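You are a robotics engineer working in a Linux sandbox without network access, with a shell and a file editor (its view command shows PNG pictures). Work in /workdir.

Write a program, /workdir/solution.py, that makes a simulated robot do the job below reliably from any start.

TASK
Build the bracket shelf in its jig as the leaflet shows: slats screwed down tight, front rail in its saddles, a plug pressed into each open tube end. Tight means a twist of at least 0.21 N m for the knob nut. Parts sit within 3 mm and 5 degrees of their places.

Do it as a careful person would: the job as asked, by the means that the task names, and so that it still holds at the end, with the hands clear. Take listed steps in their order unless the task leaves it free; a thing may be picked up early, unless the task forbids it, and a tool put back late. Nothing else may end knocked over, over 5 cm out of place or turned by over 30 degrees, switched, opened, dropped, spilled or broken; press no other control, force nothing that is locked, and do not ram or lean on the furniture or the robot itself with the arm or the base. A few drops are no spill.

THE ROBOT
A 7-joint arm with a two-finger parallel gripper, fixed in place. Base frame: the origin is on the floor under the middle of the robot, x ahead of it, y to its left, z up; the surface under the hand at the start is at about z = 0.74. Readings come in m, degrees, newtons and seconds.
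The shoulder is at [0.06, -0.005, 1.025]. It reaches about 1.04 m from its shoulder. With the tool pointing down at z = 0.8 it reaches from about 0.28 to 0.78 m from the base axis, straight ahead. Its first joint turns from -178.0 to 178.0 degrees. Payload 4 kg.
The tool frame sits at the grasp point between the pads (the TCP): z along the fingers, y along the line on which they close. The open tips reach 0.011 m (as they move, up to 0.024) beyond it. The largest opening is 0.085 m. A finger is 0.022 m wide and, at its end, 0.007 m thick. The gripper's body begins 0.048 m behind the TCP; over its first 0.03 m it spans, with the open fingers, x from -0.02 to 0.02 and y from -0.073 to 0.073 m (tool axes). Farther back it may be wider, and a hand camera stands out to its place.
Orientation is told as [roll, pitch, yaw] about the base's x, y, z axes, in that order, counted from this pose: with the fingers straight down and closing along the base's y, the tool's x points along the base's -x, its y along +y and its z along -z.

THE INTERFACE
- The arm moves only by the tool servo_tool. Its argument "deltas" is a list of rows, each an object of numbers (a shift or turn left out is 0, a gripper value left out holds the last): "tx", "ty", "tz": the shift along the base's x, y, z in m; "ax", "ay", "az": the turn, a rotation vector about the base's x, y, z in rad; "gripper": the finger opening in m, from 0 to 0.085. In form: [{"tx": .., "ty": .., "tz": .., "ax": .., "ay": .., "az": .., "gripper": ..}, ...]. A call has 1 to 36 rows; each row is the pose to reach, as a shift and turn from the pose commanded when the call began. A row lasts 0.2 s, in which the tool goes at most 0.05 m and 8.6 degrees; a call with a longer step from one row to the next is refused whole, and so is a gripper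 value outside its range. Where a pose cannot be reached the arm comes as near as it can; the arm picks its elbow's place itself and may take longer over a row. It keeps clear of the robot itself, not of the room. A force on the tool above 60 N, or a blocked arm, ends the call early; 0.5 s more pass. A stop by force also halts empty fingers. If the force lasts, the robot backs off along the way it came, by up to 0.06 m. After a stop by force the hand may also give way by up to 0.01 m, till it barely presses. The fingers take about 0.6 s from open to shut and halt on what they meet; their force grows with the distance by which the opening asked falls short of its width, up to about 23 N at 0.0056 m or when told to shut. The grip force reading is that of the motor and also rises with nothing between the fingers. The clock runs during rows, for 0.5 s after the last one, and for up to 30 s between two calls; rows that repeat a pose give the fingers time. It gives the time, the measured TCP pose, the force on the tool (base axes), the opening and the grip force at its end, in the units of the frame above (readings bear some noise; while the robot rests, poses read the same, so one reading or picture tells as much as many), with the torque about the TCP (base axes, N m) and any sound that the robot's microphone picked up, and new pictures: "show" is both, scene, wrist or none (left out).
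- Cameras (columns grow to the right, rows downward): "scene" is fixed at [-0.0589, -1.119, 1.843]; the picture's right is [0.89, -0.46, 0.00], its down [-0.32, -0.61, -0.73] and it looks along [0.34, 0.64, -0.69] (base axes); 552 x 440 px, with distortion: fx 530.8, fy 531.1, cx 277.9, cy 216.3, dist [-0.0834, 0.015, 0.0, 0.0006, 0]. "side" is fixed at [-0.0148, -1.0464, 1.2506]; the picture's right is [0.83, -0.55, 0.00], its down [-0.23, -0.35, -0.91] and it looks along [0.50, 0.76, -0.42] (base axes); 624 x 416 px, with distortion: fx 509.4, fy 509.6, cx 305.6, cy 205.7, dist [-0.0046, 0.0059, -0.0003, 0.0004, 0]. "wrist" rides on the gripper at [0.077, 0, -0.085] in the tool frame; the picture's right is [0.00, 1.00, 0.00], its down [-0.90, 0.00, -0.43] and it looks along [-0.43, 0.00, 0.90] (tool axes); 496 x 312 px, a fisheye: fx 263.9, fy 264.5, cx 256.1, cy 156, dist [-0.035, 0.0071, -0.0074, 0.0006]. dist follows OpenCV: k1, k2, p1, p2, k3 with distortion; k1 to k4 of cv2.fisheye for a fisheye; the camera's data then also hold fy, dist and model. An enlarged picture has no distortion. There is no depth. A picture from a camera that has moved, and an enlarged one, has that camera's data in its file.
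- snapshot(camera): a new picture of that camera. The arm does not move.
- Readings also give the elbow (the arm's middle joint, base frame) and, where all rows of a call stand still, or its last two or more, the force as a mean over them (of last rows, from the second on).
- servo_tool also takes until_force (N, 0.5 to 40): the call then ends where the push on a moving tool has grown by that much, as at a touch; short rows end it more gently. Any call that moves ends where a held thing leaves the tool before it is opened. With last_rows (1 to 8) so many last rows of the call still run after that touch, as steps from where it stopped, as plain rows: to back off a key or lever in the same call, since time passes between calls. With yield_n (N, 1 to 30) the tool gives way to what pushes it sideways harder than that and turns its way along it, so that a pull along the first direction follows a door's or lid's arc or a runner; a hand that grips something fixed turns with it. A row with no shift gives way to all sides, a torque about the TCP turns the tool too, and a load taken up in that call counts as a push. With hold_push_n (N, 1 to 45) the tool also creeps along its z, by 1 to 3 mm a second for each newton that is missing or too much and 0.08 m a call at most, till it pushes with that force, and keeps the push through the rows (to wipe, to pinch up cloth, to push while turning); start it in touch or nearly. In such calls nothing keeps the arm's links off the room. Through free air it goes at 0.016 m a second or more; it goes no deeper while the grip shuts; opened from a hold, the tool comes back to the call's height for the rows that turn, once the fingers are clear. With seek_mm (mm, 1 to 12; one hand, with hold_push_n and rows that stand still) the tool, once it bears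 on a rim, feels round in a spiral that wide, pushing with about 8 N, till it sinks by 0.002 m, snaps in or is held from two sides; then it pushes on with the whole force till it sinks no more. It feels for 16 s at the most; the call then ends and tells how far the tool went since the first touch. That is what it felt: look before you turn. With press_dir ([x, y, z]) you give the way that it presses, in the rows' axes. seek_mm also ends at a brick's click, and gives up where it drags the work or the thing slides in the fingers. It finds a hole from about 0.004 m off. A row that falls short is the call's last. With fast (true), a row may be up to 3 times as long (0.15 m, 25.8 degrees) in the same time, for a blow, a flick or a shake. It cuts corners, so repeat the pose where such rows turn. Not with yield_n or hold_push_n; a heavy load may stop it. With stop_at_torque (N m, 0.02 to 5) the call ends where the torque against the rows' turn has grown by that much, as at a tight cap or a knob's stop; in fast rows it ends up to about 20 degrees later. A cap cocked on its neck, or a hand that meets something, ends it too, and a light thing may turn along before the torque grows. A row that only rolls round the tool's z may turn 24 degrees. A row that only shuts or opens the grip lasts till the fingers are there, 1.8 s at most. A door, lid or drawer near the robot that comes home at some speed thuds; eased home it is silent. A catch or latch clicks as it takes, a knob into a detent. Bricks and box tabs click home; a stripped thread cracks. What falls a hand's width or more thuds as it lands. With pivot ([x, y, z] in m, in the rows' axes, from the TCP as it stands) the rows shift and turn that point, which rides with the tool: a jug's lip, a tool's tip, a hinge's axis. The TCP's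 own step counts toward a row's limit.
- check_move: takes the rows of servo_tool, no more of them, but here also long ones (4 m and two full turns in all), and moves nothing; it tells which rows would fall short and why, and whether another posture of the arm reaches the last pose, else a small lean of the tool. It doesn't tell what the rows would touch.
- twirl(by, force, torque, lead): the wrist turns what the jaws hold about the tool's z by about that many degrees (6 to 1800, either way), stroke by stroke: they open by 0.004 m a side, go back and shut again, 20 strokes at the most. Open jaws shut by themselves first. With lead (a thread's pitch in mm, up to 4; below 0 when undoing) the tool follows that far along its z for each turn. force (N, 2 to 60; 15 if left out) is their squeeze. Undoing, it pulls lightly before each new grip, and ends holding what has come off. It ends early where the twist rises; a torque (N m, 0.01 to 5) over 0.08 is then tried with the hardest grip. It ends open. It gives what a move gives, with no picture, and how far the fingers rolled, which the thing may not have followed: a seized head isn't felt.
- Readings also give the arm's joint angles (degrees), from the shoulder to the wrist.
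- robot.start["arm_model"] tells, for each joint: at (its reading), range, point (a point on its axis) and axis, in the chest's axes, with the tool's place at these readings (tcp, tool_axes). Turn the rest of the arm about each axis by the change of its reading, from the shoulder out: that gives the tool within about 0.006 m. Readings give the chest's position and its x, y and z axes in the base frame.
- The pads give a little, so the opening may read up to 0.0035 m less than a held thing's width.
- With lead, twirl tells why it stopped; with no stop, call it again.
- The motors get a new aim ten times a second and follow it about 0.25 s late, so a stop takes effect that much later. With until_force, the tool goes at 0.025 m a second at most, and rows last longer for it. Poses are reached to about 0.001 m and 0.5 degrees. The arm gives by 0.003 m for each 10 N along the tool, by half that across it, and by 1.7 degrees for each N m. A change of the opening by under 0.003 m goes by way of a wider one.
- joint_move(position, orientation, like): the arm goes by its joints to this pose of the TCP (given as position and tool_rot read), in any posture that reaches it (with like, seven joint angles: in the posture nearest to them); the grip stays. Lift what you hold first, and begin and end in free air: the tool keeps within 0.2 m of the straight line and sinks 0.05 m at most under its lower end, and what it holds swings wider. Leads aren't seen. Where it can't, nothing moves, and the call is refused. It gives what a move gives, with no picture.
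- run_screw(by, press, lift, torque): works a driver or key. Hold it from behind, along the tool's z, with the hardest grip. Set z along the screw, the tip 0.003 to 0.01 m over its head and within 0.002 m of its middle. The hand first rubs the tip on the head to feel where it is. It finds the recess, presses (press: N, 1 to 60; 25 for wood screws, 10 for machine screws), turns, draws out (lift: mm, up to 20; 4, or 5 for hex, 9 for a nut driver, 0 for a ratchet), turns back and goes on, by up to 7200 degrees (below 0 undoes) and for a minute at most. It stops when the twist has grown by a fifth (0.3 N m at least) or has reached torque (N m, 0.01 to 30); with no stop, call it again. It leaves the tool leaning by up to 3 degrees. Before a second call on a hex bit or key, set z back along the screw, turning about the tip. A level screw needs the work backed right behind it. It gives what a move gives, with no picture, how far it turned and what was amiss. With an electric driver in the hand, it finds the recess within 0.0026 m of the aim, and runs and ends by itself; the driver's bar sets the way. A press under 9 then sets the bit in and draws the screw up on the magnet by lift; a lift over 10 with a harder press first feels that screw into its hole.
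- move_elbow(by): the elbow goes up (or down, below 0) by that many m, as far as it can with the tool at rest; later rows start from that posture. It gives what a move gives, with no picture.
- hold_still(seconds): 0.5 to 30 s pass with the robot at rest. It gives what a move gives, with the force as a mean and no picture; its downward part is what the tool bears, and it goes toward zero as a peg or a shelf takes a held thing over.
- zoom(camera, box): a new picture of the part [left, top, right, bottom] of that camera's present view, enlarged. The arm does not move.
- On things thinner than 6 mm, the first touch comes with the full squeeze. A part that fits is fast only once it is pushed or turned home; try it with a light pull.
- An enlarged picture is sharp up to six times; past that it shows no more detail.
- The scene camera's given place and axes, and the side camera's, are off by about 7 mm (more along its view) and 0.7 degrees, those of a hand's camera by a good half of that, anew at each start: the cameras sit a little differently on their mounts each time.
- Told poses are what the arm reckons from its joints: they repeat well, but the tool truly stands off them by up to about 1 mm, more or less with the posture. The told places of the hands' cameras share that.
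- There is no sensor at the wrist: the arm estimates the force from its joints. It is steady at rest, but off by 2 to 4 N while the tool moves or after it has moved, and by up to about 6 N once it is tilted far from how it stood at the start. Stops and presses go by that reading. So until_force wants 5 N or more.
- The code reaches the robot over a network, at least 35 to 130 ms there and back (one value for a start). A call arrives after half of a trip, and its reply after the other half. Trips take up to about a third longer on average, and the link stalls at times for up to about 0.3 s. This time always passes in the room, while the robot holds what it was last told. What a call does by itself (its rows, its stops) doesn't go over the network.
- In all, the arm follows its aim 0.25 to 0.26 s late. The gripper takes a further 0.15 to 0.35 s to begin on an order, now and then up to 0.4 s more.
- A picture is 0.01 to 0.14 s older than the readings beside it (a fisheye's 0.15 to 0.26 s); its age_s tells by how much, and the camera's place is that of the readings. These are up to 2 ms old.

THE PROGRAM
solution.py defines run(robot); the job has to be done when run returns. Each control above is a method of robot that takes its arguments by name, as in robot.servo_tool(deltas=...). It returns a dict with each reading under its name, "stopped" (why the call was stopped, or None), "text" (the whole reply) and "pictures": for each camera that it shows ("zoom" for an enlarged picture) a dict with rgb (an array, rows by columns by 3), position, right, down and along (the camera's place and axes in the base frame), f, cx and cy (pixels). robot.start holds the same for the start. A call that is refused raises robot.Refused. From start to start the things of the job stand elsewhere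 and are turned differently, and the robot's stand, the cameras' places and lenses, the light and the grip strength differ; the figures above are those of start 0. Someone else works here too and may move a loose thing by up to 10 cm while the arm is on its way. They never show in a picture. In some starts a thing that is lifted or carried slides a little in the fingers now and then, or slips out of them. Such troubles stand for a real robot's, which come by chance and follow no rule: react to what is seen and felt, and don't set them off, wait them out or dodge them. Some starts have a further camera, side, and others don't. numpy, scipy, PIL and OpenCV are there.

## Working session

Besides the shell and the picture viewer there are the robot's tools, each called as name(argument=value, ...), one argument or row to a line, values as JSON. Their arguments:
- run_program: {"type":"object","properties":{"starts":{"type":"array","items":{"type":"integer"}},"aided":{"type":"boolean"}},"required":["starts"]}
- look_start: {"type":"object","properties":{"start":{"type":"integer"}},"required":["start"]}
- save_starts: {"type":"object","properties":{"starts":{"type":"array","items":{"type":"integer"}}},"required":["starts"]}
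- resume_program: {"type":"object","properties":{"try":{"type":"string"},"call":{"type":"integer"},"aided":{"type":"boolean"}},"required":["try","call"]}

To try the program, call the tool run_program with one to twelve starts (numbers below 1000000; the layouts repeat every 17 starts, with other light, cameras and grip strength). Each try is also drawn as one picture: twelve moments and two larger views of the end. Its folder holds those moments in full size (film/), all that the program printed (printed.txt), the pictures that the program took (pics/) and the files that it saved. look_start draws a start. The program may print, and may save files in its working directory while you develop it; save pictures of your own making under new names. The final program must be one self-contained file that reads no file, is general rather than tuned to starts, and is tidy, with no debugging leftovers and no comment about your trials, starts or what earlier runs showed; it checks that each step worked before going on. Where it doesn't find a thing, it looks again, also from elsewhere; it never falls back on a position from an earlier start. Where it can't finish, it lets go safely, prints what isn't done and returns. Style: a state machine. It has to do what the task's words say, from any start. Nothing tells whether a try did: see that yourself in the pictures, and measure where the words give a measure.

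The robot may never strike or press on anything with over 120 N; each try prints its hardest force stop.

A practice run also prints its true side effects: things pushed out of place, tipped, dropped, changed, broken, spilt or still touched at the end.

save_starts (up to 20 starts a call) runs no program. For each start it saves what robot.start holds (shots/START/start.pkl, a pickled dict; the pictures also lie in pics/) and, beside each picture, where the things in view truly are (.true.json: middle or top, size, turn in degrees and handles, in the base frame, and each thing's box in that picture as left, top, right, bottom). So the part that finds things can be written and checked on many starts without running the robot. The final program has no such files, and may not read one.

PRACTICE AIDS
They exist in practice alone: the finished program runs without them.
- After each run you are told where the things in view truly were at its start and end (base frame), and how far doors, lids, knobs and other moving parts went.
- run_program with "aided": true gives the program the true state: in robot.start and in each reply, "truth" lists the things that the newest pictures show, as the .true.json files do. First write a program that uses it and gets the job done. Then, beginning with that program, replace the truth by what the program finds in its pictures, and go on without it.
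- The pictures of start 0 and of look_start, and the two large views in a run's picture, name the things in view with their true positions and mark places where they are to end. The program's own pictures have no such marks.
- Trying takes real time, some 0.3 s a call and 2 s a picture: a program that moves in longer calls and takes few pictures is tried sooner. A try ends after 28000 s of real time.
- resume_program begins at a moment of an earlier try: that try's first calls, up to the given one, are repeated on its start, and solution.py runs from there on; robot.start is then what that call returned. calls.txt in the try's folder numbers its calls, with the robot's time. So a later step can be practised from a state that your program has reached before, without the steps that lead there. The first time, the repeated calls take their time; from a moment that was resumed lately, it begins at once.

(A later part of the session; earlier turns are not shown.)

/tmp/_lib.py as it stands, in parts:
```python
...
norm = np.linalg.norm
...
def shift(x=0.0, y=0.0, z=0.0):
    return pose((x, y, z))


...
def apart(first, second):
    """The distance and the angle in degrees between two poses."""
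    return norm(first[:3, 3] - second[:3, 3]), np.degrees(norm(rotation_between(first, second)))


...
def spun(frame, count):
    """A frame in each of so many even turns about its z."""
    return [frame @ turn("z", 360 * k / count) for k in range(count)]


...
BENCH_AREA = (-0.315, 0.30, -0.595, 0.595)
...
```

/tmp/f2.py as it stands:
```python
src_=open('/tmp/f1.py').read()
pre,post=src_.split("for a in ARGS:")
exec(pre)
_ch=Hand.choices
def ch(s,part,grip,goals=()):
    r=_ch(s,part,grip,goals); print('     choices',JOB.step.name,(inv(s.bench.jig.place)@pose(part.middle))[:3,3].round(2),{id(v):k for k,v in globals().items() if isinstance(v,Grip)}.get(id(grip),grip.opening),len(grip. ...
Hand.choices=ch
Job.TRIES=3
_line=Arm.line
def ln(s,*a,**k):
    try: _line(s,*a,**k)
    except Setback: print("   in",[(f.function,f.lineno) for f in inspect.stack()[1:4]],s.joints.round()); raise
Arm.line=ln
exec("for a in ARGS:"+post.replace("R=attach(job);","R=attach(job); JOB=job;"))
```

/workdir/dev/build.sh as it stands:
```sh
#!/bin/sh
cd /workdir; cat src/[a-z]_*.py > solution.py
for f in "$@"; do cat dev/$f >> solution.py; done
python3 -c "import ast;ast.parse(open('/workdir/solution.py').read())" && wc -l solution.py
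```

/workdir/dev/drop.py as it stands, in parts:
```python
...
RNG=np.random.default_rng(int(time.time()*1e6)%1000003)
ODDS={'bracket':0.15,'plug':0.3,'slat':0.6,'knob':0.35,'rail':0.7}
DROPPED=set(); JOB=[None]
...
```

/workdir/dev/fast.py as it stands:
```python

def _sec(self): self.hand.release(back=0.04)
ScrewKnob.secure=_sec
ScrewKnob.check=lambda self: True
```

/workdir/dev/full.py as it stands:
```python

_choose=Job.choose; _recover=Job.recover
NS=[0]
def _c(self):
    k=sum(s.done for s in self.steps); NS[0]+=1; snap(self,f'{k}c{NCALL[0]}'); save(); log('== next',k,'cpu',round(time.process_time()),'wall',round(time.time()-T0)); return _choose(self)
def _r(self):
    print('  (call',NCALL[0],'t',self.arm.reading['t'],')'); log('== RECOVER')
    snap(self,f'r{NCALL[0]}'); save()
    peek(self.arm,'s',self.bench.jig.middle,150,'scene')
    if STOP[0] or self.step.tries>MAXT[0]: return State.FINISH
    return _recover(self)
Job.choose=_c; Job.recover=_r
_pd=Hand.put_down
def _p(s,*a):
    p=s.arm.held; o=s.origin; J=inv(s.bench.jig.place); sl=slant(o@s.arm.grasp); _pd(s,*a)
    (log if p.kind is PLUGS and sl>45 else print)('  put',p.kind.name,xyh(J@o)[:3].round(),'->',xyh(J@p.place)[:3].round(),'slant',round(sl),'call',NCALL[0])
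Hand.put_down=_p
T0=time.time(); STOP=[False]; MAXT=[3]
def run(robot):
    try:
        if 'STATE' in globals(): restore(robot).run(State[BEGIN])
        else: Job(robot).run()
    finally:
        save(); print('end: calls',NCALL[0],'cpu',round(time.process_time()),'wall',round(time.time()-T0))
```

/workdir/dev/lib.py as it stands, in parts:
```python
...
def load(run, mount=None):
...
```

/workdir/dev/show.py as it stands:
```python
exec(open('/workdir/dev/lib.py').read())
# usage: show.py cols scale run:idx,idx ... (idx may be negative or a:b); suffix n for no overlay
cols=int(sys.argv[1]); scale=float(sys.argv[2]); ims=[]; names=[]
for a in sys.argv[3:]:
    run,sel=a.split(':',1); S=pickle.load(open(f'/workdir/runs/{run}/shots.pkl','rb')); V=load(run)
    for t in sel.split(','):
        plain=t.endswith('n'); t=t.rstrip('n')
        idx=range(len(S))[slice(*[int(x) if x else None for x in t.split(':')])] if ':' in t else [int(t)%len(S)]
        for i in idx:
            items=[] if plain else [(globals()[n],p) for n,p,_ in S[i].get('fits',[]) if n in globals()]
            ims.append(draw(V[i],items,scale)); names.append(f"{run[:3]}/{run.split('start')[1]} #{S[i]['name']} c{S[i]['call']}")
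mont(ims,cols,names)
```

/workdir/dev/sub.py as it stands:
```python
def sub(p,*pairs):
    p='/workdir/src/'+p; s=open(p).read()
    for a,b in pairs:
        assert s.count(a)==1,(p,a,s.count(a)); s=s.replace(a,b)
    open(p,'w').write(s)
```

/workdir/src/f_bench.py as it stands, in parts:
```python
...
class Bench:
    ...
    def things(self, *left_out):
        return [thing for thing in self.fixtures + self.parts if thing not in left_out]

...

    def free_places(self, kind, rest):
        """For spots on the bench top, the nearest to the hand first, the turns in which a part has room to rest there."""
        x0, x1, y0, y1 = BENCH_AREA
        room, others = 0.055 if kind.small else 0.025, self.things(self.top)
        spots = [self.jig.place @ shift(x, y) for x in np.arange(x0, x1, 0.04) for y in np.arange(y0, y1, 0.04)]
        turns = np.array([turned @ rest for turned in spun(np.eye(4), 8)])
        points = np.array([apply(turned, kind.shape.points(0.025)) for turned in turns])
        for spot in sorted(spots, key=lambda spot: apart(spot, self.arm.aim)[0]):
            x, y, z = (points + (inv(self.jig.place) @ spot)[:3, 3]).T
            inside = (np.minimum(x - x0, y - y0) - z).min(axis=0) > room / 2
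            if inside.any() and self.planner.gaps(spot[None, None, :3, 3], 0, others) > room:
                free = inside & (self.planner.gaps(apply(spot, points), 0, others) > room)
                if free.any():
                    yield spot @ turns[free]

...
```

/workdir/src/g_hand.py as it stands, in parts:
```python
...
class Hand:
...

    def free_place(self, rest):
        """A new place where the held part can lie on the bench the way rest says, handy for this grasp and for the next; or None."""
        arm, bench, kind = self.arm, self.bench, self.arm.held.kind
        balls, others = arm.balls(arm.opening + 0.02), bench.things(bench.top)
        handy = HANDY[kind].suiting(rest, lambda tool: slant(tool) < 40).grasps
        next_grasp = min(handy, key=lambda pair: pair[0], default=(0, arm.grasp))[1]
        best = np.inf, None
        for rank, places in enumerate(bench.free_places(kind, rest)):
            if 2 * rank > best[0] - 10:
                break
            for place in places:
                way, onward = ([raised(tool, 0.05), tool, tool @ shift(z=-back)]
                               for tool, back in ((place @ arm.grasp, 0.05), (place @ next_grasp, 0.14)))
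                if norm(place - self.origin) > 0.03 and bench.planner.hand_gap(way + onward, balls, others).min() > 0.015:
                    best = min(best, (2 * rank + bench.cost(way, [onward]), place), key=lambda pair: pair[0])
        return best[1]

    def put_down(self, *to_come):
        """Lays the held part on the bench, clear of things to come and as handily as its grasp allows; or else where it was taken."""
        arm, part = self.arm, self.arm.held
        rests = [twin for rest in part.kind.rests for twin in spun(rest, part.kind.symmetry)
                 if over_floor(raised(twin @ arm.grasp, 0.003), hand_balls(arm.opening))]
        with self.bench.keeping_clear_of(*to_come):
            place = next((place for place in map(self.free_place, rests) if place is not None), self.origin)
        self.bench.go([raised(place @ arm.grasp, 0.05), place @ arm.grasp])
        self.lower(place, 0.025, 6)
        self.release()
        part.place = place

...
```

```bash
cd /workdir; head -80 /tmp/h1.txt | awk 'NR%3==0' | cut -c1-80
```

```text
[-225. -325.   12.  180.] gap 60 [ 1. inf]
[-265. -325.   12.  180.] gap 60 [ 1. inf]
[  35. -465.   12.    0.] gap 4 [inf  4.]
[-145. -465.   12.  -90.] gap -35 [inf inf]
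[315. 195.  12.  90.] gap 4 [24. inf]
[315.  15.  12.   0.] gap -18 [inf inf]
[ 95.  15.  12. -90.] gap -52 [inf inf]
[355. 235.  12.  90.] gap -11 [inf inf]
[315. 275.  12.  90.] gap -11 [inf inf]
[285. 281.  12. 135.] gap 8 [inf inf]
[165.  49.  12. -45.] gap 15 [inf inf]
[ 95. 315.  12. 180.] gap -6 [10. inf]
[355. 315.  12.  90.] gap 11 [inf inf]
[ 95. 135.  12. -90.] gap -52 [inf inf]
[245. 401.  12. 135.] gap 14 [19. inf]
[ 95. 175.  12. -90.] gap -52 [inf inf]
[245. 441.  12. 135.] gap -4 [20. inf]
[ 95. 215.  12. -90.] gap -52 [inf inf]
[355. 435.  12.  90.] gap 1 [inf inf]
[285. 481.  12. 135.] gap -1 [inf inf]
[235. 295.  12.   0.] gap -48 [inf inf]
[275. 295.  12.   0.] gap -48 [inf inf]
[315. 295.  12.   0.] gap -48 [inf inf]
[235. 335.  12.   0.] gap -43 [inf inf]
[315. 335.  12.   0.] gap -43 [inf inf]
```

```bash
cd /workdir; cat > /tmp/e9.py <<'E'
exec(open('/workdir/dev/sub.py').read())
sub('f_bench.py',
('''    def free_places(self, kind, rest):
        """For spots on the bench top, the nearest to the hand first, the turns in which a part has room to rest there."""
        x0, x1, y0, y1 = BENCH_AREA
        room, others = 0.055 if kind.small else 0.025, self.things(self.top)
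        spots = [self.jig.place @ shift(x, y) for x in np.arange(x0, x1, 0.04) for y in np.arange(y0, y1, 0.04)]
        turns = np.array([turned @ rest for turned in spun(np.eye(4), 8)])
''','''    def free_places(self, kind, rest, spacing):
        """For spots on the bench top, the nearest to the hand first, the turns in which a part has room to rest there.

        The smaller the spacing of the spots, the more turns are tried and the less room will do.
        """
        x0, x1, y0, y1 = BENCH_AREA
        room, others = spacing * (1.375 if kind.small else 0.625), self.things(self.top)
        spots = [self.jig.place @ shift(x, y) for x in np.arange(x0, x1, spacing) for y in np.arange(y0, y1, spacing)]
        turns = np.array([turned @ rest for turned in spun(np.eye(4), round(0.32 / spacing))])
'''),
('''key=lambda spot: apart(spot, self.arm.aim)[0]):''','''key=lambda spot: norm(spot[:3, 3] - self.arm.aim[:3, 3])):'''))
sub('g_hand.py',
('def free_place(self, rest):','def free_place(self, rest, spacing):'),
('enumerate(bench.free_places(kind, rest)):','enumerate(bench.free_places(kind, rest, spacing)):'),
('(place @ next_grasp, 0.14)','(place @ next_grasp, 0.12)'),
('balls, others).min() > 0.015:','balls, others).min() > 0.375 * spacing:'),
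('''            place = next((place for place in map(self.free_place, rests) if place is not None), self.origin)
''','''            places = (self.free_place(rest, spacing) for rest in rests for spacing in (0.04, 0.02))
            place = next((place for place in places if place is not None), self.origin)
'''))
E
python3 /tmp/e9.py; python3 /tmp/f2.py 044_start58:0c278 | cut -c1-220 | grep -v -e "-> 0"; (python3 dev/fake.py 0 1 2 3 4 5 6 7 8 > /tmp/h1.txt 2>&1 & python3 dev/fake.py 9 10 11 12 13 14 15 16 24 > /tmp/h2.txt 2>&1; wait); cat /tmp/h1.txt /tmp/h2.txt | sed 's/(np.float64(-3.[0-9]), "plug in the rail.s [a-z]* end", \[.open_to., .push_home., ._ph2., .secure.\])//g' | grep -v "(limit)" | cut -c1-200
```

```text
044_start58:0c278 [('bracket', [-0.12, -0.44, 0.01], [0.0, -1.0, -0.0]), ('bracket', [-0.2, -0.11, 0.13], [-0.0, -0.0, 1.0]), ('knob', [-0.08, -0.19, 0.01], [0.0, -0.1, -1.0])]
     choices left bracket [-0.2  -0.11  0.13] 0.045 275 -> 12
     choices left bracket [-0.16  0.11  0.13] BRACKET_BY_TOP 1 -> 1
     choices right bracket [-0.12 -0.44  0.01] 0.045 110 -> 12
   bracket taken at slant 15
   put bracket [-190. -298.   12. -179.] -> [-175. -271.   12.  158.] up -0.0
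     choices right bracket [-0.14 -0.44  0.01] BRACKET_BY_SIDE 20 -> 2
   (limit) right bracket
     choices right bracket [-0.16 -0.11  0.13] BRACKET_BY_TOP 1 -> 1
   sim 123 cpu 8 hits []
layout 0 15
   knob taken at slant 15
   put knob [-262.  -19.    0.  115.] -> [125. -35.   0. 180.] up 1.0
   sim 639 cpu 46 hits [, ]
layout 1 15
   knob taken at slant 15
   put knob [-131. -176.    0. -172.] -> [-155. -395.    0.  135.] up 1.0
   put rail [-84. 420.   0.  -1.] -> [-35. 365.   0.   0.] up 1.0
   sim 644 cpu 45 hits [, ]
layout 2 15
   knob taken at slant 15
   put knob [-236. -100.    0.   39.] -> [-115. -355.    0.   90.] up 1.0
   put knob [-283.  -64.    0.  176.] -> [ -35. -315.    0.  180.] up 1.0
   knob taken at slant 15
   put knob [  -5. -415.    0.  -82.] -> [ -35. -395.    0.  -90.] up 1.0
   put rail [-83. 420.   0.   1.] -> [  5. 365.   0.   0.] up 1.0
   sim 717 cpu 50 hits [, ]
layout 3 15
   put knob [-254. -101.    0. -115.] -> [125. -75.   0. 180.] up 1.0
   rail taken at slant 15
   put rail [ -5. 417.   0.  -2.] -> [-35. 365.   0.   0.] up 1.0
   sim 633 cpu 43 hits [, ]
layout 4 15
   sim 567 cpu 36 hits [, ]
layout 5 15
   knob taken at slant 30
   put knob [-276. -123.    0. -148.] -> [ -75. -395.    0.  135.] up 1.0
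   put rail [-56. 407.   0.   3.] -> [  5. 365.   0.   0.] up 1.0
   sim 631 cpu 40 hits [, ]
layout 6 15
   sim 567 cpu 36 hits [, ]
layout 7 15
   put knob [-266. -120.    0.  -30.] -> [125.  45.   0. -45.] up 1.0
   bracket taken at slant 15
   put bracket [-199. -306.   12. -175.] -> [-115. -239.   12.  135.] up 0.0
   sim 638 cpu 44 hits [, ]
layout 8 15
   put knob [-246.  -28.    0.  -47.] -> [-115. -355.    0.  -90.] up 1.0
   put knob [-215. -185.    0. -165.] -> [ -35. -395.    0.  180.] up 1.0
   bracket taken at slant 15
   put bracket [-241. -337.   12. -175.] -> [245. 281.  12. 135.] up 0.0
   knob taken at slant 15
   put knob [  56. -170.    0.  179.] -> [  45. -235.    0.  180.] up 1.0
   sim 705 cpu 45 hits [, ]
layout 9 15
   put knob [ -44. -185.    0.  163.] -> [125.   5.   0. 180.] up 1.0
   put knob [-257. -116.    0.    5.] -> [125.  85.   0.   0.] up 1.0
   sim 616 cpu 51 hits [, ]
layout 10 15
   put knob [-251.   54.    0.   -7.] -> [ 85. 205.   0. -45.] up 1.0
   put knob [-256. -107.    0.    8.] -> [125. -35.   0.   0.] up 1.0
   sim 634 cpu 50 hits [, ]
layout 11 15
   knob taken at slant 15
   put knob [ -80. -167.    0.  -85.] -> [ -75. -395.    0.  -90.] up 1.0
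   knob taken at slant 15
   put knob [  82. -116.    0. -136.] -> [125. -35.   0. -90.] up 1.0
   sim 626 cpu 44 hits [, ]
layout 12 15
   put knob [-242.  -67.    0. -135.] -> [125. -35.   0. 180.] up 1.0
   sim 591 cpu 43 hits [, ]
layout 13 15
   put knob [-274. -158.    0.  -33.] -> [125. -75.   0.   0.] up 1.0
   knob taken at slant 30
   put knob [  37. -176.    0. -173.] -> [125.   5.   0. 180.] up 1.0
   sim 645 cpu 46 hits [, ]
layout 14 15
   put knob [-244. -148.    0.   58.] -> [-155. -355.    0.    0.] up 1.0
   put knob [ -25. -184.    0.   -0.] -> [125.   5.   0.   0.] up 1.0
   knob taken at slant 15
   put knob [  89. -121.    0.  -49.] -> [125.   5.   0.   0.] up 1.0
   sim 649 cpu 44 hits [, ]
layout 15 15
   put knob [-126. -170.    0. -169.] -> [-115. -355.    0.  180.] up 1.0
   knob taken at slant 15
   put knob [-254.  -52.    0.  -33.] -> [125.   5.   0.   0.] up 1.0
   sim 639 cpu 47 hits [, ]
layout 16 15
   put knob [ -60. -172.    0.  177.] -> [-175. -315.    0.  158.] up 1.0
   bracket taken at slant 15
   put bracket [-254. -317.   12. -175.] -> [-265. -325.   12.  180.] up 0.0
   sim 612 cpu 48 hits [, ]
layout 24 15
   put knob [-266. -120.    0.  -30.] -> [125.  45.   0. -45.] up 1.0
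   bracket taken at slant 15
   put bracket [-199. -306.   12. -175.] -> [-115. -239.   12.  135.] up 0.0
   sim 636 cpu 39 hits [, ]
```

```bash
cd /workdir; sed -i "s/'bracket':0.15/'bracket':0.35/" dev/drop.py; cp -r src old/src_7; dev/build.sh dbg.py full.py fast.py drop.py
```

```text
2255 solution.py
```

run_program(
  starts=[59,60,61,62],
)

```text
start 59: the program ran to its end; ended at 1629 s after 956 calls; force stops 0; side effects: none; picture: runs/046_start59/film.png
truly, at the start (base frame, m): shelf bracket middle [0.072, -0.633, 0.752], turned 129.0 degrees; shelf bracket middle [-0.03, -0.667, 0.752], turned 20.0 degrees; pine slat middle [0.42, -0.208, 0.747], turned -39.0 degrees; pine slat middle [0.506, -0.155, 0.747], turned -47.0 degrees; front rail middle [0.529, -0.079, 0.752], turned 135.0 degrees; knob nut middle [0.001, -0.514, 0.75], turned -148.0 degrees; knob nut middle [0.172, -0.285, 0.75], turned -92.0 degrees; knob nut middle [0.082, -0.418, 0.75], turned 78.0 degrees; knob nut middle [0.285, -0.599, 0.75], turned -82.0 degrees; tube plug middle [0.611, 0.062, 0.758], turned -135.0 degrees; tube plug middle [0.571, 0.023, 0.758], turned -135.0 degrees; tube plug middle [0.653, 0.02, 0.758], turned -135.0 degrees; tube plug middle [0.614, -0.02, 0.758], turned -135.0 degrees; tube plug middle [0.696, -0.023, 0.758], turned -135.0 degrees; tube plug middle [0.656, -0.062, 0.758], turned -135.0 degrees
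truly, at the end (base frame, m): shelf bracket middle [0.364, -0.281, 0.866], turned -135.0 degrees; shelf bracket middle [0.208, -0.437, 0.866], turned -135.0 degrees; pine slat middle [0.328, -0.4, 0.959], turned -135.0 degrees; pine slat middle [0.333, -0.346, 0.899], turned -135.0 degrees; front rail middle [0.529, -0.079, 0.752], turned 135.0 degrees; knob nut middle [0.001, -0.514, 0.75], turned -148.0 degrees; knob nut middle [0.032, -0.607, 0.75], turned -116.0 degrees; knob nut middle [0.172, -0.588, 0.754], turned -82.0 degrees; knob nut middle [0.285, -0.599, 0.75], turned -82.0 degrees; tube plug middle [0.288, -0.516, 0.951], turned 135.0 degrees; tube plug middle [0.443, -0.361, 0.951], turned 135.0 degrees; tube plug middle [0.121, -0.349, 0.939], turned -135.0 degrees; tube plug middle [0.276, -0.194, 0.939], turned -135.0 degrees; tube plug middle [0.696, -0.023, 0.758], turned -135.0 degrees; tube plug middle [0.656, -0.062, 0.758], turned -135.0 degrees
DROP knob for left bracket at [-111. -274.   83.] share 0.56 call 42
left bracket: the knob slipped out of the fingers
  (call 44 t 72.0 )
  hunt knob [[-32.0, -245.0, 15.0, -0.8, -0.6, 0.2]]
  put knob [-245.  -27.   -0.] -> [-115. -355.    0.] slant 0 call 132
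  put bracket [  42. -462.   13.] -> [245. 281.  12.] slant 0 call 147
DROP bracket for right bracket at [187. -70. 273.] share 0.3 call 213
right bracket: the bracket slipped out of the fingers
  (call 215 t 364.4 )
  hunt bracket [[191.0, -10.0, 12.0, 0.0, -1.0, 0.0]]
  put bracket [ 96. 103.  13.] -> [205. 521.  12.] slant 0 call 299
DROP plug for plug in the left arm at [-277.  160.  224.] share 0.82 call 421
plug in the left arm: the plug slipped out of the fingers
  (call 423 t 700.3 )
  hunt plug [[-224.0, 45.0, 12.0, -1.0, -0.0, 0.0]]
  put plug [-224.   45.   13.] -> [-235. -235.   12.] slant 17 call 521
DROP plug for plug in the right arm at [ 12. 436.  84.] share 0.68 call 572
plug in the right arm: the plug slipped out of the fingers
  (call 574 t 972.5 )
  hunt plug [[46.0, 423.0, 15.0, -1.0, -0.1, 0.0]]
DROP slat for front slat at [-83.  26. 297.] share 0.83 call 721
front slat: the slat slipped out of the fingers
  (call 723 t 1222.8 )
  hunt slat [[-110.0, 46.0, 204.0, -0.0, -0.8, 0.6]]
front slat: the fingers met something beside the slat
  (call 801 t 1366.1 )
front slat: the fingers met something beside the slat
  (call 882 t 1518.5 )
front slat: the fingers shut to 0 mm on the slat
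  (call 949 t 1625.6 )
GIVE UP front slat
not done: front slat
not done: back left knob nut
not done: back right knob nut
not done: front left knob nut
not done: front right knob nut
not done: front rail
not done: plug in the rail's left end
not done: plug in the rail's right end
end: calls 951 cpu 166 wall 1490

start 60: the program ran to its end; ended at 3887 s after 2398 calls; force stops 0; side effects: none; picture: runs/046_start60/film.png
truly, at the start (base frame, m): shelf bracket middle [0.139, -0.629, 0.752], turned 125.0 degrees; shelf bracket middle [0.039, -0.649, 0.752], turned 124.0 degrees; pine slat middle [0.497, -0.217, 0.747], turned -41.0 degrees; pine slat middle [0.596, -0.2, 0.747], turned -45.0 degrees; front rail middle [0.692, -0.131, 0.752], turned -35.0 degrees; knob nut middle [0.275, -0.539, 0.75], turned 46.0 degrees; knob nut middle [0.154, -0.657, 0.75], turned -116.0 degrees; knob nut middle [0.082, -0.551, 0.75], turned -137.0 degrees; knob nut middle [0.173, -0.34, 0.75], turned 32.0 degrees; tube plug middle [0.682, 0.062, 0.758], turned -135.0 degrees; tube plug middle [0.642, 0.022, 0.758], turned -135.0 degrees; tube plug middle [0.724, 0.02, 0.758], turned -135.0 degrees; tube plug middle [0.684, -0.02, 0.758], turned -135.0 degrees; tube plug middle [0.766, -0.023, 0.758], turned -135.0 degrees; tube plug middle [0.727, -0.062, 0.758], turned -135.0 degrees
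truly, at the end (base frame, m): shelf bracket middle [0.434, -0.281, 0.866], turned -135.0 degrees; shelf bracket middle [0.278, -0.438, 0.866], turned -135.0 degrees; pine slat middle [0.338, -0.341, 0.959], turned 45.0 degrees; pine slat middle [0.397, -0.401, 0.959], turned -135.0 degrees; front rail middle [0.292, -0.293, 0.964], turned -135.0 degrees; knob nut middle [0.475, -0.322, 0.983], turned 90.0 degrees; knob nut middle [0.416, -0.263, 0.983], turned -72.0 degrees; knob nut middle [0.217, -0.553, 0.75], turned -153.0 degrees; knob nut middle [0.214, -0.55, 0.771], turned 135.0 degrees; tube plug middle [0.191, -0.35, 0.939], turned -135.0 degrees; tube plug middle [0.521, -0.288, 0.752], turned 135.0 degrees; tube plug middle [0.389, -0.196, 0.964], turned -45.0 degrees; tube plug middle [0.523, -0.675, 0.755], turned 12.0 degrees; tube plug middle [0.766, -0.023, 0.758], turned -135.0 degrees; tube plug middle [0.195, -0.391, 0.964], turned -45.0 degrees
it was seen
  (call 1142 t 1876.2 )
GIVE UP plug in the left arm
DROP plug for plug in the right arm at [156. 115.  55.] share 0.33 call 1152
plug in the right arm: the plug slipped out of the fingers
  (call 1154 t 1901.1 )
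  hunt plug [[122.0, 99.0, 13.0, -0.0, -0.0, -1.0]]
  put plug [122.  98.  12.] -> [   5. -235.   12.] slant 29 call 1260
DROP slat for front slat at [-145. -400.  164.] share 0.25 call 1327
front slat: the slat slipped out of the fingers
  (call 1329 t 2202.4 )
  hunt slat [[-125.0, -415.0, 8.0, -0.0, -0.1, 1.0]]
  hunt plug []
DROP knob for back right knob nut at [-158. -267.  264.] share 0.71 call 1444
back right knob nut: the knob slipped out of the fingers
  (call 1446 t 2386.0 )
  hunt knob []
  hunt plug []
back right knob nut: the knob is no longer where it was seen
  (call 1506 t 2479.3 )
  hunt knob []
  hunt plug []
back right knob nut: the knob has shifted in the fingers
  (call 1576 t 2587.9 )
  put knob [-173. -333.   -0.] -> [ -75. -235.    0.] slant 0 call 1584
  hunt knob []
  hunt plug []
back right knob nut: the knob is no longer where it was seen
  (call 1647 t 2708.2 )
GIVE UP back right knob nut
front right knob nut: no knob is in sight
  (call 1665 t 2732.0 )
  hunt knob []
  hunt plug []
front right knob nut: no knob is in sight
  (call 1721 t 2816.6 )
  hunt knob []
  hunt plug []
front right knob nut: no knob is in sight
  (call 1776 t 2903.0 )
  hunt knob []
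  hunt plug []
front right knob nut: no knob is in sight
  (call 1831 t 2989.4 )
GIVE UP front right knob nut
DROP rail for front rail at [-166.   35.  303.] share 0.81 call 1843
front rail: the rail slipped out of the fingers
  (call 1845 t 3019.8 )
  hunt rail [[-151.0, 45.0, 238.0, 0.0, 0.0, 1.0]]
  hunt knob []
  hunt plug []
DROP plug for plug in the rail's left end at [-133.  304.   86.] share 0.69 call 1951
plug in the rail's left end: the plug slipped out of the fingers
  (call 1953 t 3203.7 )
  hunt knob []
  hunt plug [[-181.0, 346.0, 14.0, -0.1, -0.1, -1.0]]
plug in the rail's left end: the plug slipped out of the fingers
  (call 2040 t 3346.8 )
  hunt knob []
  hunt plug [[-156.0, 393.0, 14.0, 1.0, 0.0, 0.2]]
DROP plug for plug in the rail's right end at [-79. 385.  80.] share 0.54 call 2210
plug in the rail's right end: the plug slipped out of the fingers
  (call 2212 t 3623.9 )
  hunt knob []
  hunt plug [[-34.0, 428.0, 16.0, 0.9, 0.1, 0.3]]
  put plug [-36. 429.  15.] -> [-35. 365.  12.] slant 20 call 2306
end: calls 2386 cpu 342 wall 3765

start 61: the program ran to its end; ended at 2925 s after 1730 calls; force stops 0; side effects: none; picture: runs/046_start61/film.png
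truly, at the start (base frame, m): shelf bracket middle [0.115, -0.593, 0.752], turned 135.0 degrees; shelf bracket middle [0.068, -0.583, 0.752], turned -44.0 degrees; pine slat middle [0.443, -0.16, 0.747], turned -37.0 degrees; pine slat middle [0.57, -0.128, 0.747], turned -41.0 degrees; front rail middle [0.595, -0.05, 0.752], turned -42.0 degrees; knob nut middle [0.262, -0.189, 0.75], turned 20.0 degrees; knob nut middle [0.092, -0.553, 0.75], turned -149.0 degrees; knob nut middle [0.145, -0.299, 0.75], turned 35.0 degrees; knob nut middle [0.129, -0.606, 0.75], turned -151.0 degrees; tube plug middle [0.646, 0.098, 0.758], turned -135.0 degrees; tube plug middle [0.607, 0.058, 0.758], turned -135.0 degrees; tube plug middle [0.689, 0.055, 0.758], turned -135.0 degrees; tube plug middle [0.649, 0.016, 0.758], turned -135.0 degrees; tube plug middle [0.731, 0.013, 0.758], turned -135.0 degrees; tube plug middle [0.692, -0.027, 0.758], turned -135.0 degrees
truly, at the end (base frame, m): shelf bracket middle [0.399, -0.246, 0.866], turned -135.0 degrees; shelf bracket middle [0.243, -0.402, 0.866], turned -135.0 degrees; pine slat middle [0.362, -0.365, 0.959], turned -135.0 degrees; pine slat middle [0.303, -0.306, 0.959], turned -135.0 degrees; front rail middle [0.256, -0.259, 0.964], turned -135.0 degrees; knob nut middle [0.439, -0.287, 0.983], turned -45.0 degrees; knob nut middle [0.284, -0.443, 0.983], turned -126.0 degrees; knob nut middle [0.225, -0.384, 0.983], turned -144.0 degrees; knob nut middle [0.381, -0.228, 0.983], turned -100.0 degrees; tube plug middle [0.311, -0.159, 0.939], turned 45.0 degrees; tube plug middle [0.478, -0.326, 0.951], turned 136.0 degrees; tube plug middle [0.156, -0.315, 0.939], turned 45.0 degrees; tube plug middle [0.323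, -0.481, 0.951], turned 134.0 degrees; tube plug middle [0.158, -0.357, 0.964], turned 135.0 degrees; tube plug middle [0.353, -0.162, 0.964], turned -45.0 degrees
DROP knob for left bracket at [-201. -237.  202.] share 0.31 call 43
left bracket: the knob slipped out of the fingers
  (call 45 t 77.3 )
  hunt knob [[-260.0, -260.0, 15.0, 0.7, 0.5, 0.4]]
  put knob [-249.   54.    0.] -> [125.  45.   0.] slant 0 call 133
DROP plug for plug in the left arm at [-182.  505.   90.] share 0.05 call 278
plug in the left arm: the plug slipped out of the fingers
  (call 280 t 443.5 )
  hunt plug [[-230.0, 515.0, 14.0, 0.0, -1.0, 0.2]]
  put plug [-230.  514.   13.] -> [125. 205.  12.] slant 17 call 370
DROP plug for plug in the right arm at [  4. 364.  92.] share 0.33 call 423
plug in the right arm: the plug slipped out of the fingers
  (call 425 t 695.8 )
  hunt plug [[52.0, 422.0, 15.0, -0.0, -0.0, -1.0]]
  put plug [ 51. 423.  14.] -> [  85. -235.   12.] slant 29 call 529
DROP slat for back slat at [ 71.  91. 273.] share 0.8 call 576
back slat: the slat slipped out of the fingers
  (call 578 t 970.9 )
  hunt slat [[138.0, 139.0, 8.0, -0.0, -0.0, 1.0]]
DROP slat for front slat at [-47. 324. 150.] share 0.12 call 700
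front slat: the slat slipped out of the fingers
  (call 702 t 1184.6 )
  hunt slat [[-87.0, 314.0, 8.0, -0.0, 0.0, 1.0]]
  put knob [125.  32.   8.] -> [125.   5.   0.] slant 16 call 810
back left knob nut: the knob did not go over its stud
  (call 842 t 1429.0 )
  put knob [126.   3.   1.] -> [-35. 245.   0.] slant 4 call 850
  put knob [-247. -258.    9.] -> [-235. -275.    0.] slant 24 call 948
DROP knob for back right knob nut at [-227. -298.   70.] share 0.06 call 973
back right knob nut: the knob slipped out of the fingers
  (call 975 t 1654.1 )
  hunt knob [[-309.0, -272.0, 16.0, -0.7, 0.5, 0.5]]
DROP knob for front left knob nut at [-71. -16. 314.] share 0.76 call 1072
front left knob nut: the knob slipped out of the fingers
  (call 1074 t 1817.4 )
  hunt knob [[-63.0, -33.0, 237.0, 0.0, -0.0, 1.0]]
front right knob nut: the knob slipped out of the fingers
  (call 1179 t 2009.3 )
  hunt knob [[-266.0, -272.0, 15.0, -0.3, -1.0, -0.0]]
  put knob [-251. -272.   16.] -> [-235. -275.    0.] slant 47 call 1267
front rail: the rail slipped out of the fingers
  (call 1309 t 2245.2 )
  hunt rail [[-112.0, 389.0, 13.0, 0.0, 0.1, 1.0]]
DROP rail for front rail at [-75. 269. 263.] share 0.37 call 1393
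front rail: the rail slipped out of the fingers
  (call 1395 t 2396.8 )
  hunt rail [[-64.0, 294.0, 11.0, 0.0, -0.1, 1.0]]
end: calls 1719 cpu 222 wall 2810

start 62: the program ran to its end; ended at 1992 s after 1303 calls; force stops 0; side effects: shelf plug4 on the floor; picture: runs/046_start62/film.png
truly, at the start (base frame, m): shelf bracket middle [0.486, -0.286, 0.752], turned 168.0 degrees; shelf bracket middle [0.415, -0.382, 0.752], turned -6.0 degrees; pine slat middle [0.463, 0.265, 0.747], turned 3.0 degrees; pine slat middle [0.408, 0.353, 0.747], turned -1.0 degrees; front rail middle [0.525, 0.415, 0.752], turned 0.0 degrees; knob nut middle [0.44, -0.119, 0.75], turned -13.0 degrees; knob nut middle [0.503, -0.284, 0.75], turned -114.0 degrees; knob nut middle [0.602, -0.068, 0.75], turned -64.0 degrees; knob nut middle [0.414, -0.265, 0.75], turned -53.0 degrees; tube plug middle [0.338, 0.576, 0.758], turned -90.0 degrees; tube plug middle [0.338, 0.52, 0.758], turned -90.0 degrees; tube plug middle [0.398, 0.576, 0.758], turned -90.0 degrees; tube plug middle [0.398, 0.52, 0.758], turned -90.0 degrees; tube plug middle [0.458, 0.576, 0.758], turned -90.0 degrees; tube plug middle [0.458, 0.52, 0.758], turned -90.0 degrees
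truly, at the end (base frame, m): shelf bracket middle [0.406, 0.159, 0.866], turned -90.0 degrees; shelf bracket middle [0.406, -0.062, 0.866], turned -90.0 degrees; pine slat middle [0.464, 0.048, 0.959], turned -90.0 degrees; pine slat middle [0.381, 0.048, 0.959], turned -90.0 degrees; front rail middle [0.314, 0.048, 0.964], turned -90.0 degrees; knob nut middle [0.381, -0.062, 0.983], turned -10.0 degrees; knob nut middle [0.381, 0.159, 0.983], turned -81.0 degrees; knob nut middle [0.464, 0.159, 0.983], turned -81.0 degrees; knob nut middle [0.464, -0.062, 0.983], turned -54.0 degrees; tube plug middle [0.519, -0.062, 0.951], turned 180.0 degrees; tube plug middle [0.519, 0.159, 0.951], turned -90.0 degrees; tube plug middle [0.314, 0.186, 0.964], turned 0.0 degrees; tube plug middle [0.282, 0.159, 0.939], turned -90.0 degrees; tube plug middle [-0.298, -0.179, 0.012], turned -26.0 degrees; tube plug middle [0.282, -0.062, 0.939], turned 90.0 degrees
  put knob [ -78. -168.    0.] -> [ -75. -395.    0.] slant 1 call 46
DROP plug for plug in the right upright at [ 11. -42. 265.] share 0.81 call 162
plug in the right upright: the plug slipped out of the fingers
  (call 164 t 252.5 )
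  hunt plug [[-102.0, 134.0, 26.0, -0.0, 0.0, 1.0]]
DROP plug for plug in the right arm at [169.  46. 109.] share 0.05 call 348
plug in the right arm: the plug slipped out of the fingers
  (call 350 t 557.2 )
  hunt plug [[118.0, -106.0, 14.0, -0.1, 0.0, 1.0]]
DROP slat for front slat at [-44. 362. 266.] share 0.22 call 504
front slat: the slat slipped out of the fingers
  (call 506 t 803.5 )
  hunt slat [[-103.0, 314.0, 28.0, 0.1, -0.0, 1.0]]
  put knob [  83. -116.   -0.] -> [  85. -235.    0.] slant 15 call 613
DROP knob for front right knob nut at [ -85. -196.  262.] share 0.66 call 693
front right knob nut: the knob slipped out of the fingers
  (call 695 t 1094.2 )
  hunt knob [[-75.0, -358.0, 11.0, -0.0, 0.1, -1.0]]
  put knob [ -76. -359.   22.] -> [ -75. -355.   14.] slant 27 call 779
  put knob [ -80. -362.    9.] -> [ -75. -355.   -0.] slant 24 call 802
DROP plug for plug in the rail's left end at [-18. 316.  65.] share 0.71 call 884
plug in the rail's left end: the plug slipped out of the fingers
  (call 886 t 1383.5 )
  hunt plug [[-27.0, 280.0, 15.0, 0.0, -1.0, 0.2]]
DROP plug for plug in the rail's right end at [ -96. -197.  267.] share 0.79 call 1072
plug in the rail's right end: the plug slipped out of the fingers
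  (call 1074 t 1674.6 )
  hunt plug []
plug in the rail's right end: no plug is in sight
  (call 1144 t 1776.3 )
  hunt plug []
plug in the rail's right end: no plug is in sight
  (call 1213 t 1879.3 )
  hunt plug []
plug in the rail's right end: no plug is in sight
  (call 1282 t 1981.7 )
GIVE UP plug in the rail's right end
end: calls 1290 cpu 144 wall 1927
```

```bash
cd /workdir; head -48 runs/046_start60/printed.txt | cut -c1-140; grep -E "IDENTIFY|RECOVER" runs/046_start59/log.txt | tail -12 | cut -c1-150
```

```text
  put knob [ -43. -185.    0.] -> [125. -35.   0.] slant 0 call 47
left bracket: the fingers shut to 0 mm on the knob
  (call 57 t 98.2 )
  hunt knob [[-265.0, -178.0, 11.0, 0.0, -0.0, 1.0]]
DROP bracket for left bracket at [ -58. -116.  270.] share 0.53 call 151
left bracket: the bracket slipped out of the fingers
  (call 153 t 258.3 )
  hunt bracket [[-122.0, -177.0, 23.0, -0.0, -1.0, 0.0]]
  put bracket [-156. -318.   13.] -> [  75. -225.   12.] slant 17 call 237
DROP bracket for right bracket at [-141. -388.   70.] share 0.22 call 303
right bracket: the bracket slipped out of the fingers
  (call 305 t 538.0 )
  hunt bracket [[-158.0, -317.0, 26.0, -0.1, -1.0, -0.0]]
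  hunt knob []
DROP plug for plug in the left upright at [-26. 177. 265.] share 0.7 call 441
plug in the left upright: the plug slipped out of the fingers
  (call 443 t 767.9 )
  hunt knob [[-40.0, -354.0, 10.0, -0.0, -0.0, 1.0]]
  hunt plug [[-32.0, 164.0, 19.0, 0.8, 0.6, 0.3]]
  put slat [-114.  200.    0.] -> [-115. -435.   -0.] slant 0 call 549
plug in the left upright: the plug slipped out of the fingers
  (call 571 t 997.9 )
  hunt plug [[167.0, 188.0, 13.0, 0.0, -1.0, 0.2]]
plug in the left upright: the fingers shut to 0 mm on the plug
  (call 660 t 1148.6 )
plug in the left upright: the plug is no longer where it was seen
  (call 728 t 1253.1 )
GIVE UP plug in the left upright
DROP plug for plug in the right upright at [ 47. -81. 316.] share 0.8 call 738
plug in the right upright: the plug slipped out of the fingers
  (call 740 t 1272.9 )
  hunt plug []
plug in the right upright: the plug is no longer where it was seen
  (call 806 t 1370.8 )
  hunt plug []
plug in the right upright: the plug is no longer where it was seen
  (call 873 t 1472.7 )
  hunt plug []
plug in the right upright: the plug is no longer where it was seen
  (call 939 t 1572.0 )
GIVE UP plug in the right upright
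plug in the left arm: the plug is no longer where it was seen
  (call 944 t 1576.3 )
  hunt plug []
plug in the left arm: the plug is no longer where it was seen
  (call 1010 t 1677.3 )
  hunt plug []
plug in the left arm: the plug is no longer where it was seen
  IDENTIFY bracket True from [ 764. -328.  754.] to [ 766. -328.  753.] up [-0. -1. -0.] shots 60 62
== RECOVER
  IDENTIFY plug True from [ 244. -250.  752.] to [ 238. -248.  753.] up [-1.   -0.01  0.02] shots 92 95
  IDENTIFY plug True from [  32. -438.  754.] to [  32. -439.  752.] up [-0.02 -0.98  0.2 ] shots 96 99
== RECOVER
  IDENTIFY plug True from [ 701. -172.  754.] to [ 697. -173.  756.] up [-1.   -0.05  0.04] shots 123 126
== RECOVER
  IDENTIFY slat True from [ 328. -336.  940.] to [ 320. -328.  945.] up [-0.04 -0.78  0.62] shots 150 153
== RECOVER
  IDENTIFY slat True from [ 319. -328.  945.] to [ 336. -325.  950.] up [-0.03 -0.73  0.68] shots 170 173
== RECOVER
== RECOVER
```

```bash
cd /workdir; awk '/STATE r571/,/STATE r806/' runs/046_start60/log.txt | grep -E "IDENTIFY|fit |share|STATE|stopped|w=(0|[0-9])\.[0-9] " | cut -c1-150 | head -50; python3 - <<'E'
import pickle
S=pickle.load(open('/workdir/runs/046_start60/shots.pkl','rb'))
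print([(i,s['call']) for i,s in enumerate(S) if 640<s['call']<945 and s['picture'].get('model')!='fisheye'])
E
```

```text
STATE r571 call 571 t 997.9
  fit BRACKET [-0.99 -1.42 -0.64 -0.63  0.22  0.01] 0.8
  share slat 3 1.0
  share rail 3 0.87
  share knob 3 0.97
  share plug 3 0.77
  share plug 3 0.84
  share plug 3 0.79
  share plug 3 0.81
  share knob 3 1.0
  share knob 3 0.99
  share knob 3 0.99
  share plug 3 0.61
  share slat 3 0.92
  share plug 3 1.0
  IDENTIFY plug True from [ 693. -428.  756.] to [ 686. -424.  753.] up [ 0.   -0.98  0.22] shots 136 139
  fit PLUG [ 1.74 -3.15  1.02  2.42  1.74 -0.98] 0.4
  share plug 1 0.72
  [660] servo 1  t=1148.6 p=[547.7 -284.3 785.1] F=[3.6 3.4 11.4] w=0.0 
STATE r660 call 660 t 1148.6
  fit BRACKET [ 1.54 -1.21  0.57 -0.12 -0.02 -0.21] 0.83
  share slat 3 0.99
  share rail 3 0.86
  share knob 3 0.98
  share plug 3 0.84
  share plug 3 0.82
  share plug 3 0.81
  share plug 3 0.86
  share knob 3 1.0
  share knob 3 0.99
  share knob 3 0.99
  share plug 3 0.83
  share slat 3 0.9
  share plug 3 0.78
  fit PLUG [-0.64  1.26 -0.91  0.05  0.75 -0.99] 0.31
STATE r728 call 728 t 1253.1
STATE 3c729 call 729 t 1254.5
  fit PLUG [-0.7  -0.7   0.33  0.    0.   -0.44] 0.65
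  share plug 1 1.0
  [740] servo 1  t=1272.1 p=[375.0 -533.9 1030.3] F=[-0.5 0.1 -0.8] w=0.0 
STATE r740 call 740 t 1272.9
  fit BRACKET [ 0.18 -1.36 -0.35 -0.13 -0.49  0.15] 0.77
  share slat 3 1.0
  share rail 3 0.86
  share knob 3 0.99
  share plug 3 0.82
  share plug 3 0.89
  share plug 3 0.9
  share knob 3 1.0
  share knob 3 0.99
[(137, 642), (138, 650), (139, 657), (140, 663), (141, 665), (157, 728), (158, 733), (159, 743), (160, 745), (176, 806), (177, 808), (178, 810), (194, 873), (195, 875), (196, 877), (212, 939), (213, 944)]
```

```bash
cd /workdir; awk '/STATE r571/,/STATE r660/' runs/046_start60/log.txt | tail -9 | cut -c1-170; python3 dev/show.py 4 0.45 046_start60:136,137,138,139,157,176,194,213
```

```text
  [655] joint   t=1143.1 p=[556.4 -267.7 817.6] F=[0.0 -1.4 -1.4] w=42.3 
  [656] servo 1  t=1143.9 p=[556.5 -267.7 818.4] F=[0.6 -1.5 -1.9] w=42.3 
  fit PLUG [ 1.74 -3.15  1.02  2.42  1.74 -0.98] 0.4
  share plug 1 0.72
  [658] servo 1  t=1144.8 p=[554.0 -269.0 805.2] F=[-0.2 -2.1 -2.8] w=42.3 
  [659] servo 7 {'until_force': 10} t=1146.8 p=[542.0 -287.4 776.9] F=[0.3 -1.9 -0.7] w=42.3 
  [660] servo 1  t=1148.6 p=[547.7 -284.3 785.1] F=[3.6 3.4 11.4] w=0.0 
== RECOVER
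STATE r660 call 660 t 1148.6
```

View /workdir/pics/m.png

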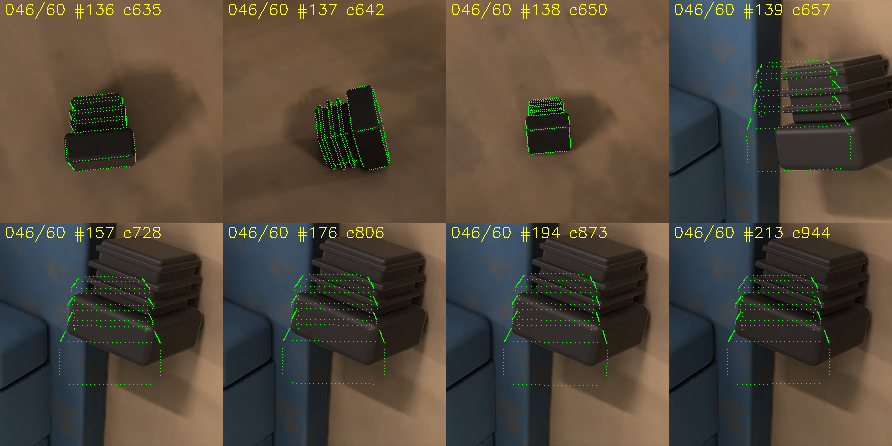

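```bash
cd /workdir; awk '/STATE r1446/,/STATE r1665/' runs/046_start60/log.txt | grep -E "IDENTIFY|fit K|share knob|STATE|stopped" | cut -c1-150 | head -40; python3 - <<'E'
import pickle
S=pickle.load(open('/workdir/runs/046_start60/shots.pkl','rb'))
print([(i,s['call']) for i,s in enumerate(S) if 1425<s['call']<1650 and s['picture'].get('model')!='fisheye'])
S=pickle.load(open('/workdir/runs/046_start59/shots.pkl','rb'))
print([(i,s['call']) for i,s in enumerate(S) if 720<s['call'] and s['picture'].get('model')!='fisheye'])
E
grep -E -B5 "== RECOVER" runs/046_start59/log.txt | tail -20 | cut -c1-170
```

```text
STATE r1446 call 1446 t 2386.0
  share knob 3 0.95
  share knob 3 0.99
STATE 9c1502 call 1502 t 2468.1
  fit KNOB [ 0.24  2.06  0.04 -0.    0.   -1.98] 0.35
STATE r1506 call 1506 t 2479.3
  share knob 3 0.98
  share knob 3 0.99
STATE 9c1564 call 1564 t 2564.6
  fit KNOB [ 0.01  0.12 -0.1   0.    0.   -0.68] 0.35
  share knob 1 0.96
  fit KNOB [-0.88  0.12 -0.07  0.04 -0.32  0.29] 0.29
  fit KNOB [ 0.54  0.22 -2.56  0.04 -1.55  0.28] 0.29
  fit KNOB [ 0.45  0.2  -2.3   0.03  5.33  0.88] 0.3
  fit KNOB [ 0.21  0.27 -1.37 -0.05 -1.4   0.5 ] 0.26
  fit KNOB [ 3.77 -0.28  1.6  -0.01  2.15  2.97] 0.3
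  fit KNOB [ 3.07 -0.25  1.39  0.    1.93  2.34] 0.2
  fit KNOB [ 4.68 -0.13  0.66 -0.01  0.13 -0.22] 0.28
STATE r1576 call 1576 t 2587.9
  share knob 3 0.98
  share knob 3 0.95
STATE 9c1643 call 1643 t 2697.6
  fit KNOB [ 0.32  1.54 -0.02  0.    0.   -4.9 ] 0.34
STATE r1647 call 1647 t 2708.2
STATE 10c1648 call 1648 t 2710.4
  fit KNOB [ 0.39 -1.29  0.43 -0.   -0.01  0.41] 0.87
  share knob 1 0.96
  fit KNOB [-0.12  0.27 -0.06 -0.01 -0.31 -0.15] 0.89
  [1663] servo 5 {'until_force': 6} t=2729.8 p=[414.4 -262.5 1003.9] F=[-1.5 -0.1 -0.2] w=28.3 stopped in row 5: the force on the tool changed by as m
STATE 11c1665 call 1665 t 2732.0
STATE r1665 call 1665 t 2732.0
[(329, 1438), (330, 1448), (346, 1506), (347, 1508), (363, 1568), (364, 1576), (365, 1586), (381, 1647)]
[(134, 726), (150, 783), (151, 786), (152, 792), (153, 799), (154, 803), (170, 864), (171, 867), (172, 873), (173, 880), (174, 884), (190, 946)]
  [798] servo 1  t=1363.2 p=[239.9 -323.1 1019.7] F=[2.8 0.6 -0.8] w=31.7 
  fit SLAT [-0.29  0.48 -0.75 -0.29  1.44  0.42] 0.5
  share slat 1 1.0
  [800] servo 2  t=1364.4 p=[273.3 -321.7 988.9] F=[1.2 -0.7 0.9] w=31.7 
  [801] servo 8 {'until_force': 10} t=1366.1 p=[284.7 -322.4 980.8] F=[2.4 0.3 1.1] w=31.7 stopped in row 6: the force on the tool changed by as much as was asked; the co
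== RECOVER
--
  [879] servo 1  t=1515.2 p=[254.9 -308.7 1020.7] F=[1.5 -0.7 -0.3] w=32.4 
  fit SLAT [ 0.04  0.84 -1.12 -0.5  -0.46 -0.73] 0.38
  share slat 1 1.0
  [881] servo 2  t=1516.5 p=[288.4 -310.9 991.9] F=[0.9 -0.3 0.2] w=32.4 
  [882] servo 8 {'until_force': 10} t=1518.5 p=[304.5 -313.2 980.4] F=[1.6 0.5 1.5] w=32.4 stopped in row 7: the force on the tool changed by as much as was asked; the co
== RECOVER
--
  fit SLAT [ 0.16  0.11 -0.09  0.02 -0.11  0.49] 0.55
  share slat 1 0.94
  [947] servo 2  t=1622.3 p=[258.2 -342.1 989.0] F=[1.8 -0.1 -0.2] w=31.7 
  [948] servo 8 {'until_force': 10} t=1624.5 p=[284.1 -346.3 968.9] F=[-2.5 1.5 1.1] w=32.4 
  [949] servo 1  t=1625.6 p=[285.9 -346.6 968.5] F=[1.4 0.3 0.0] w=0.0 
== RECOVER
```

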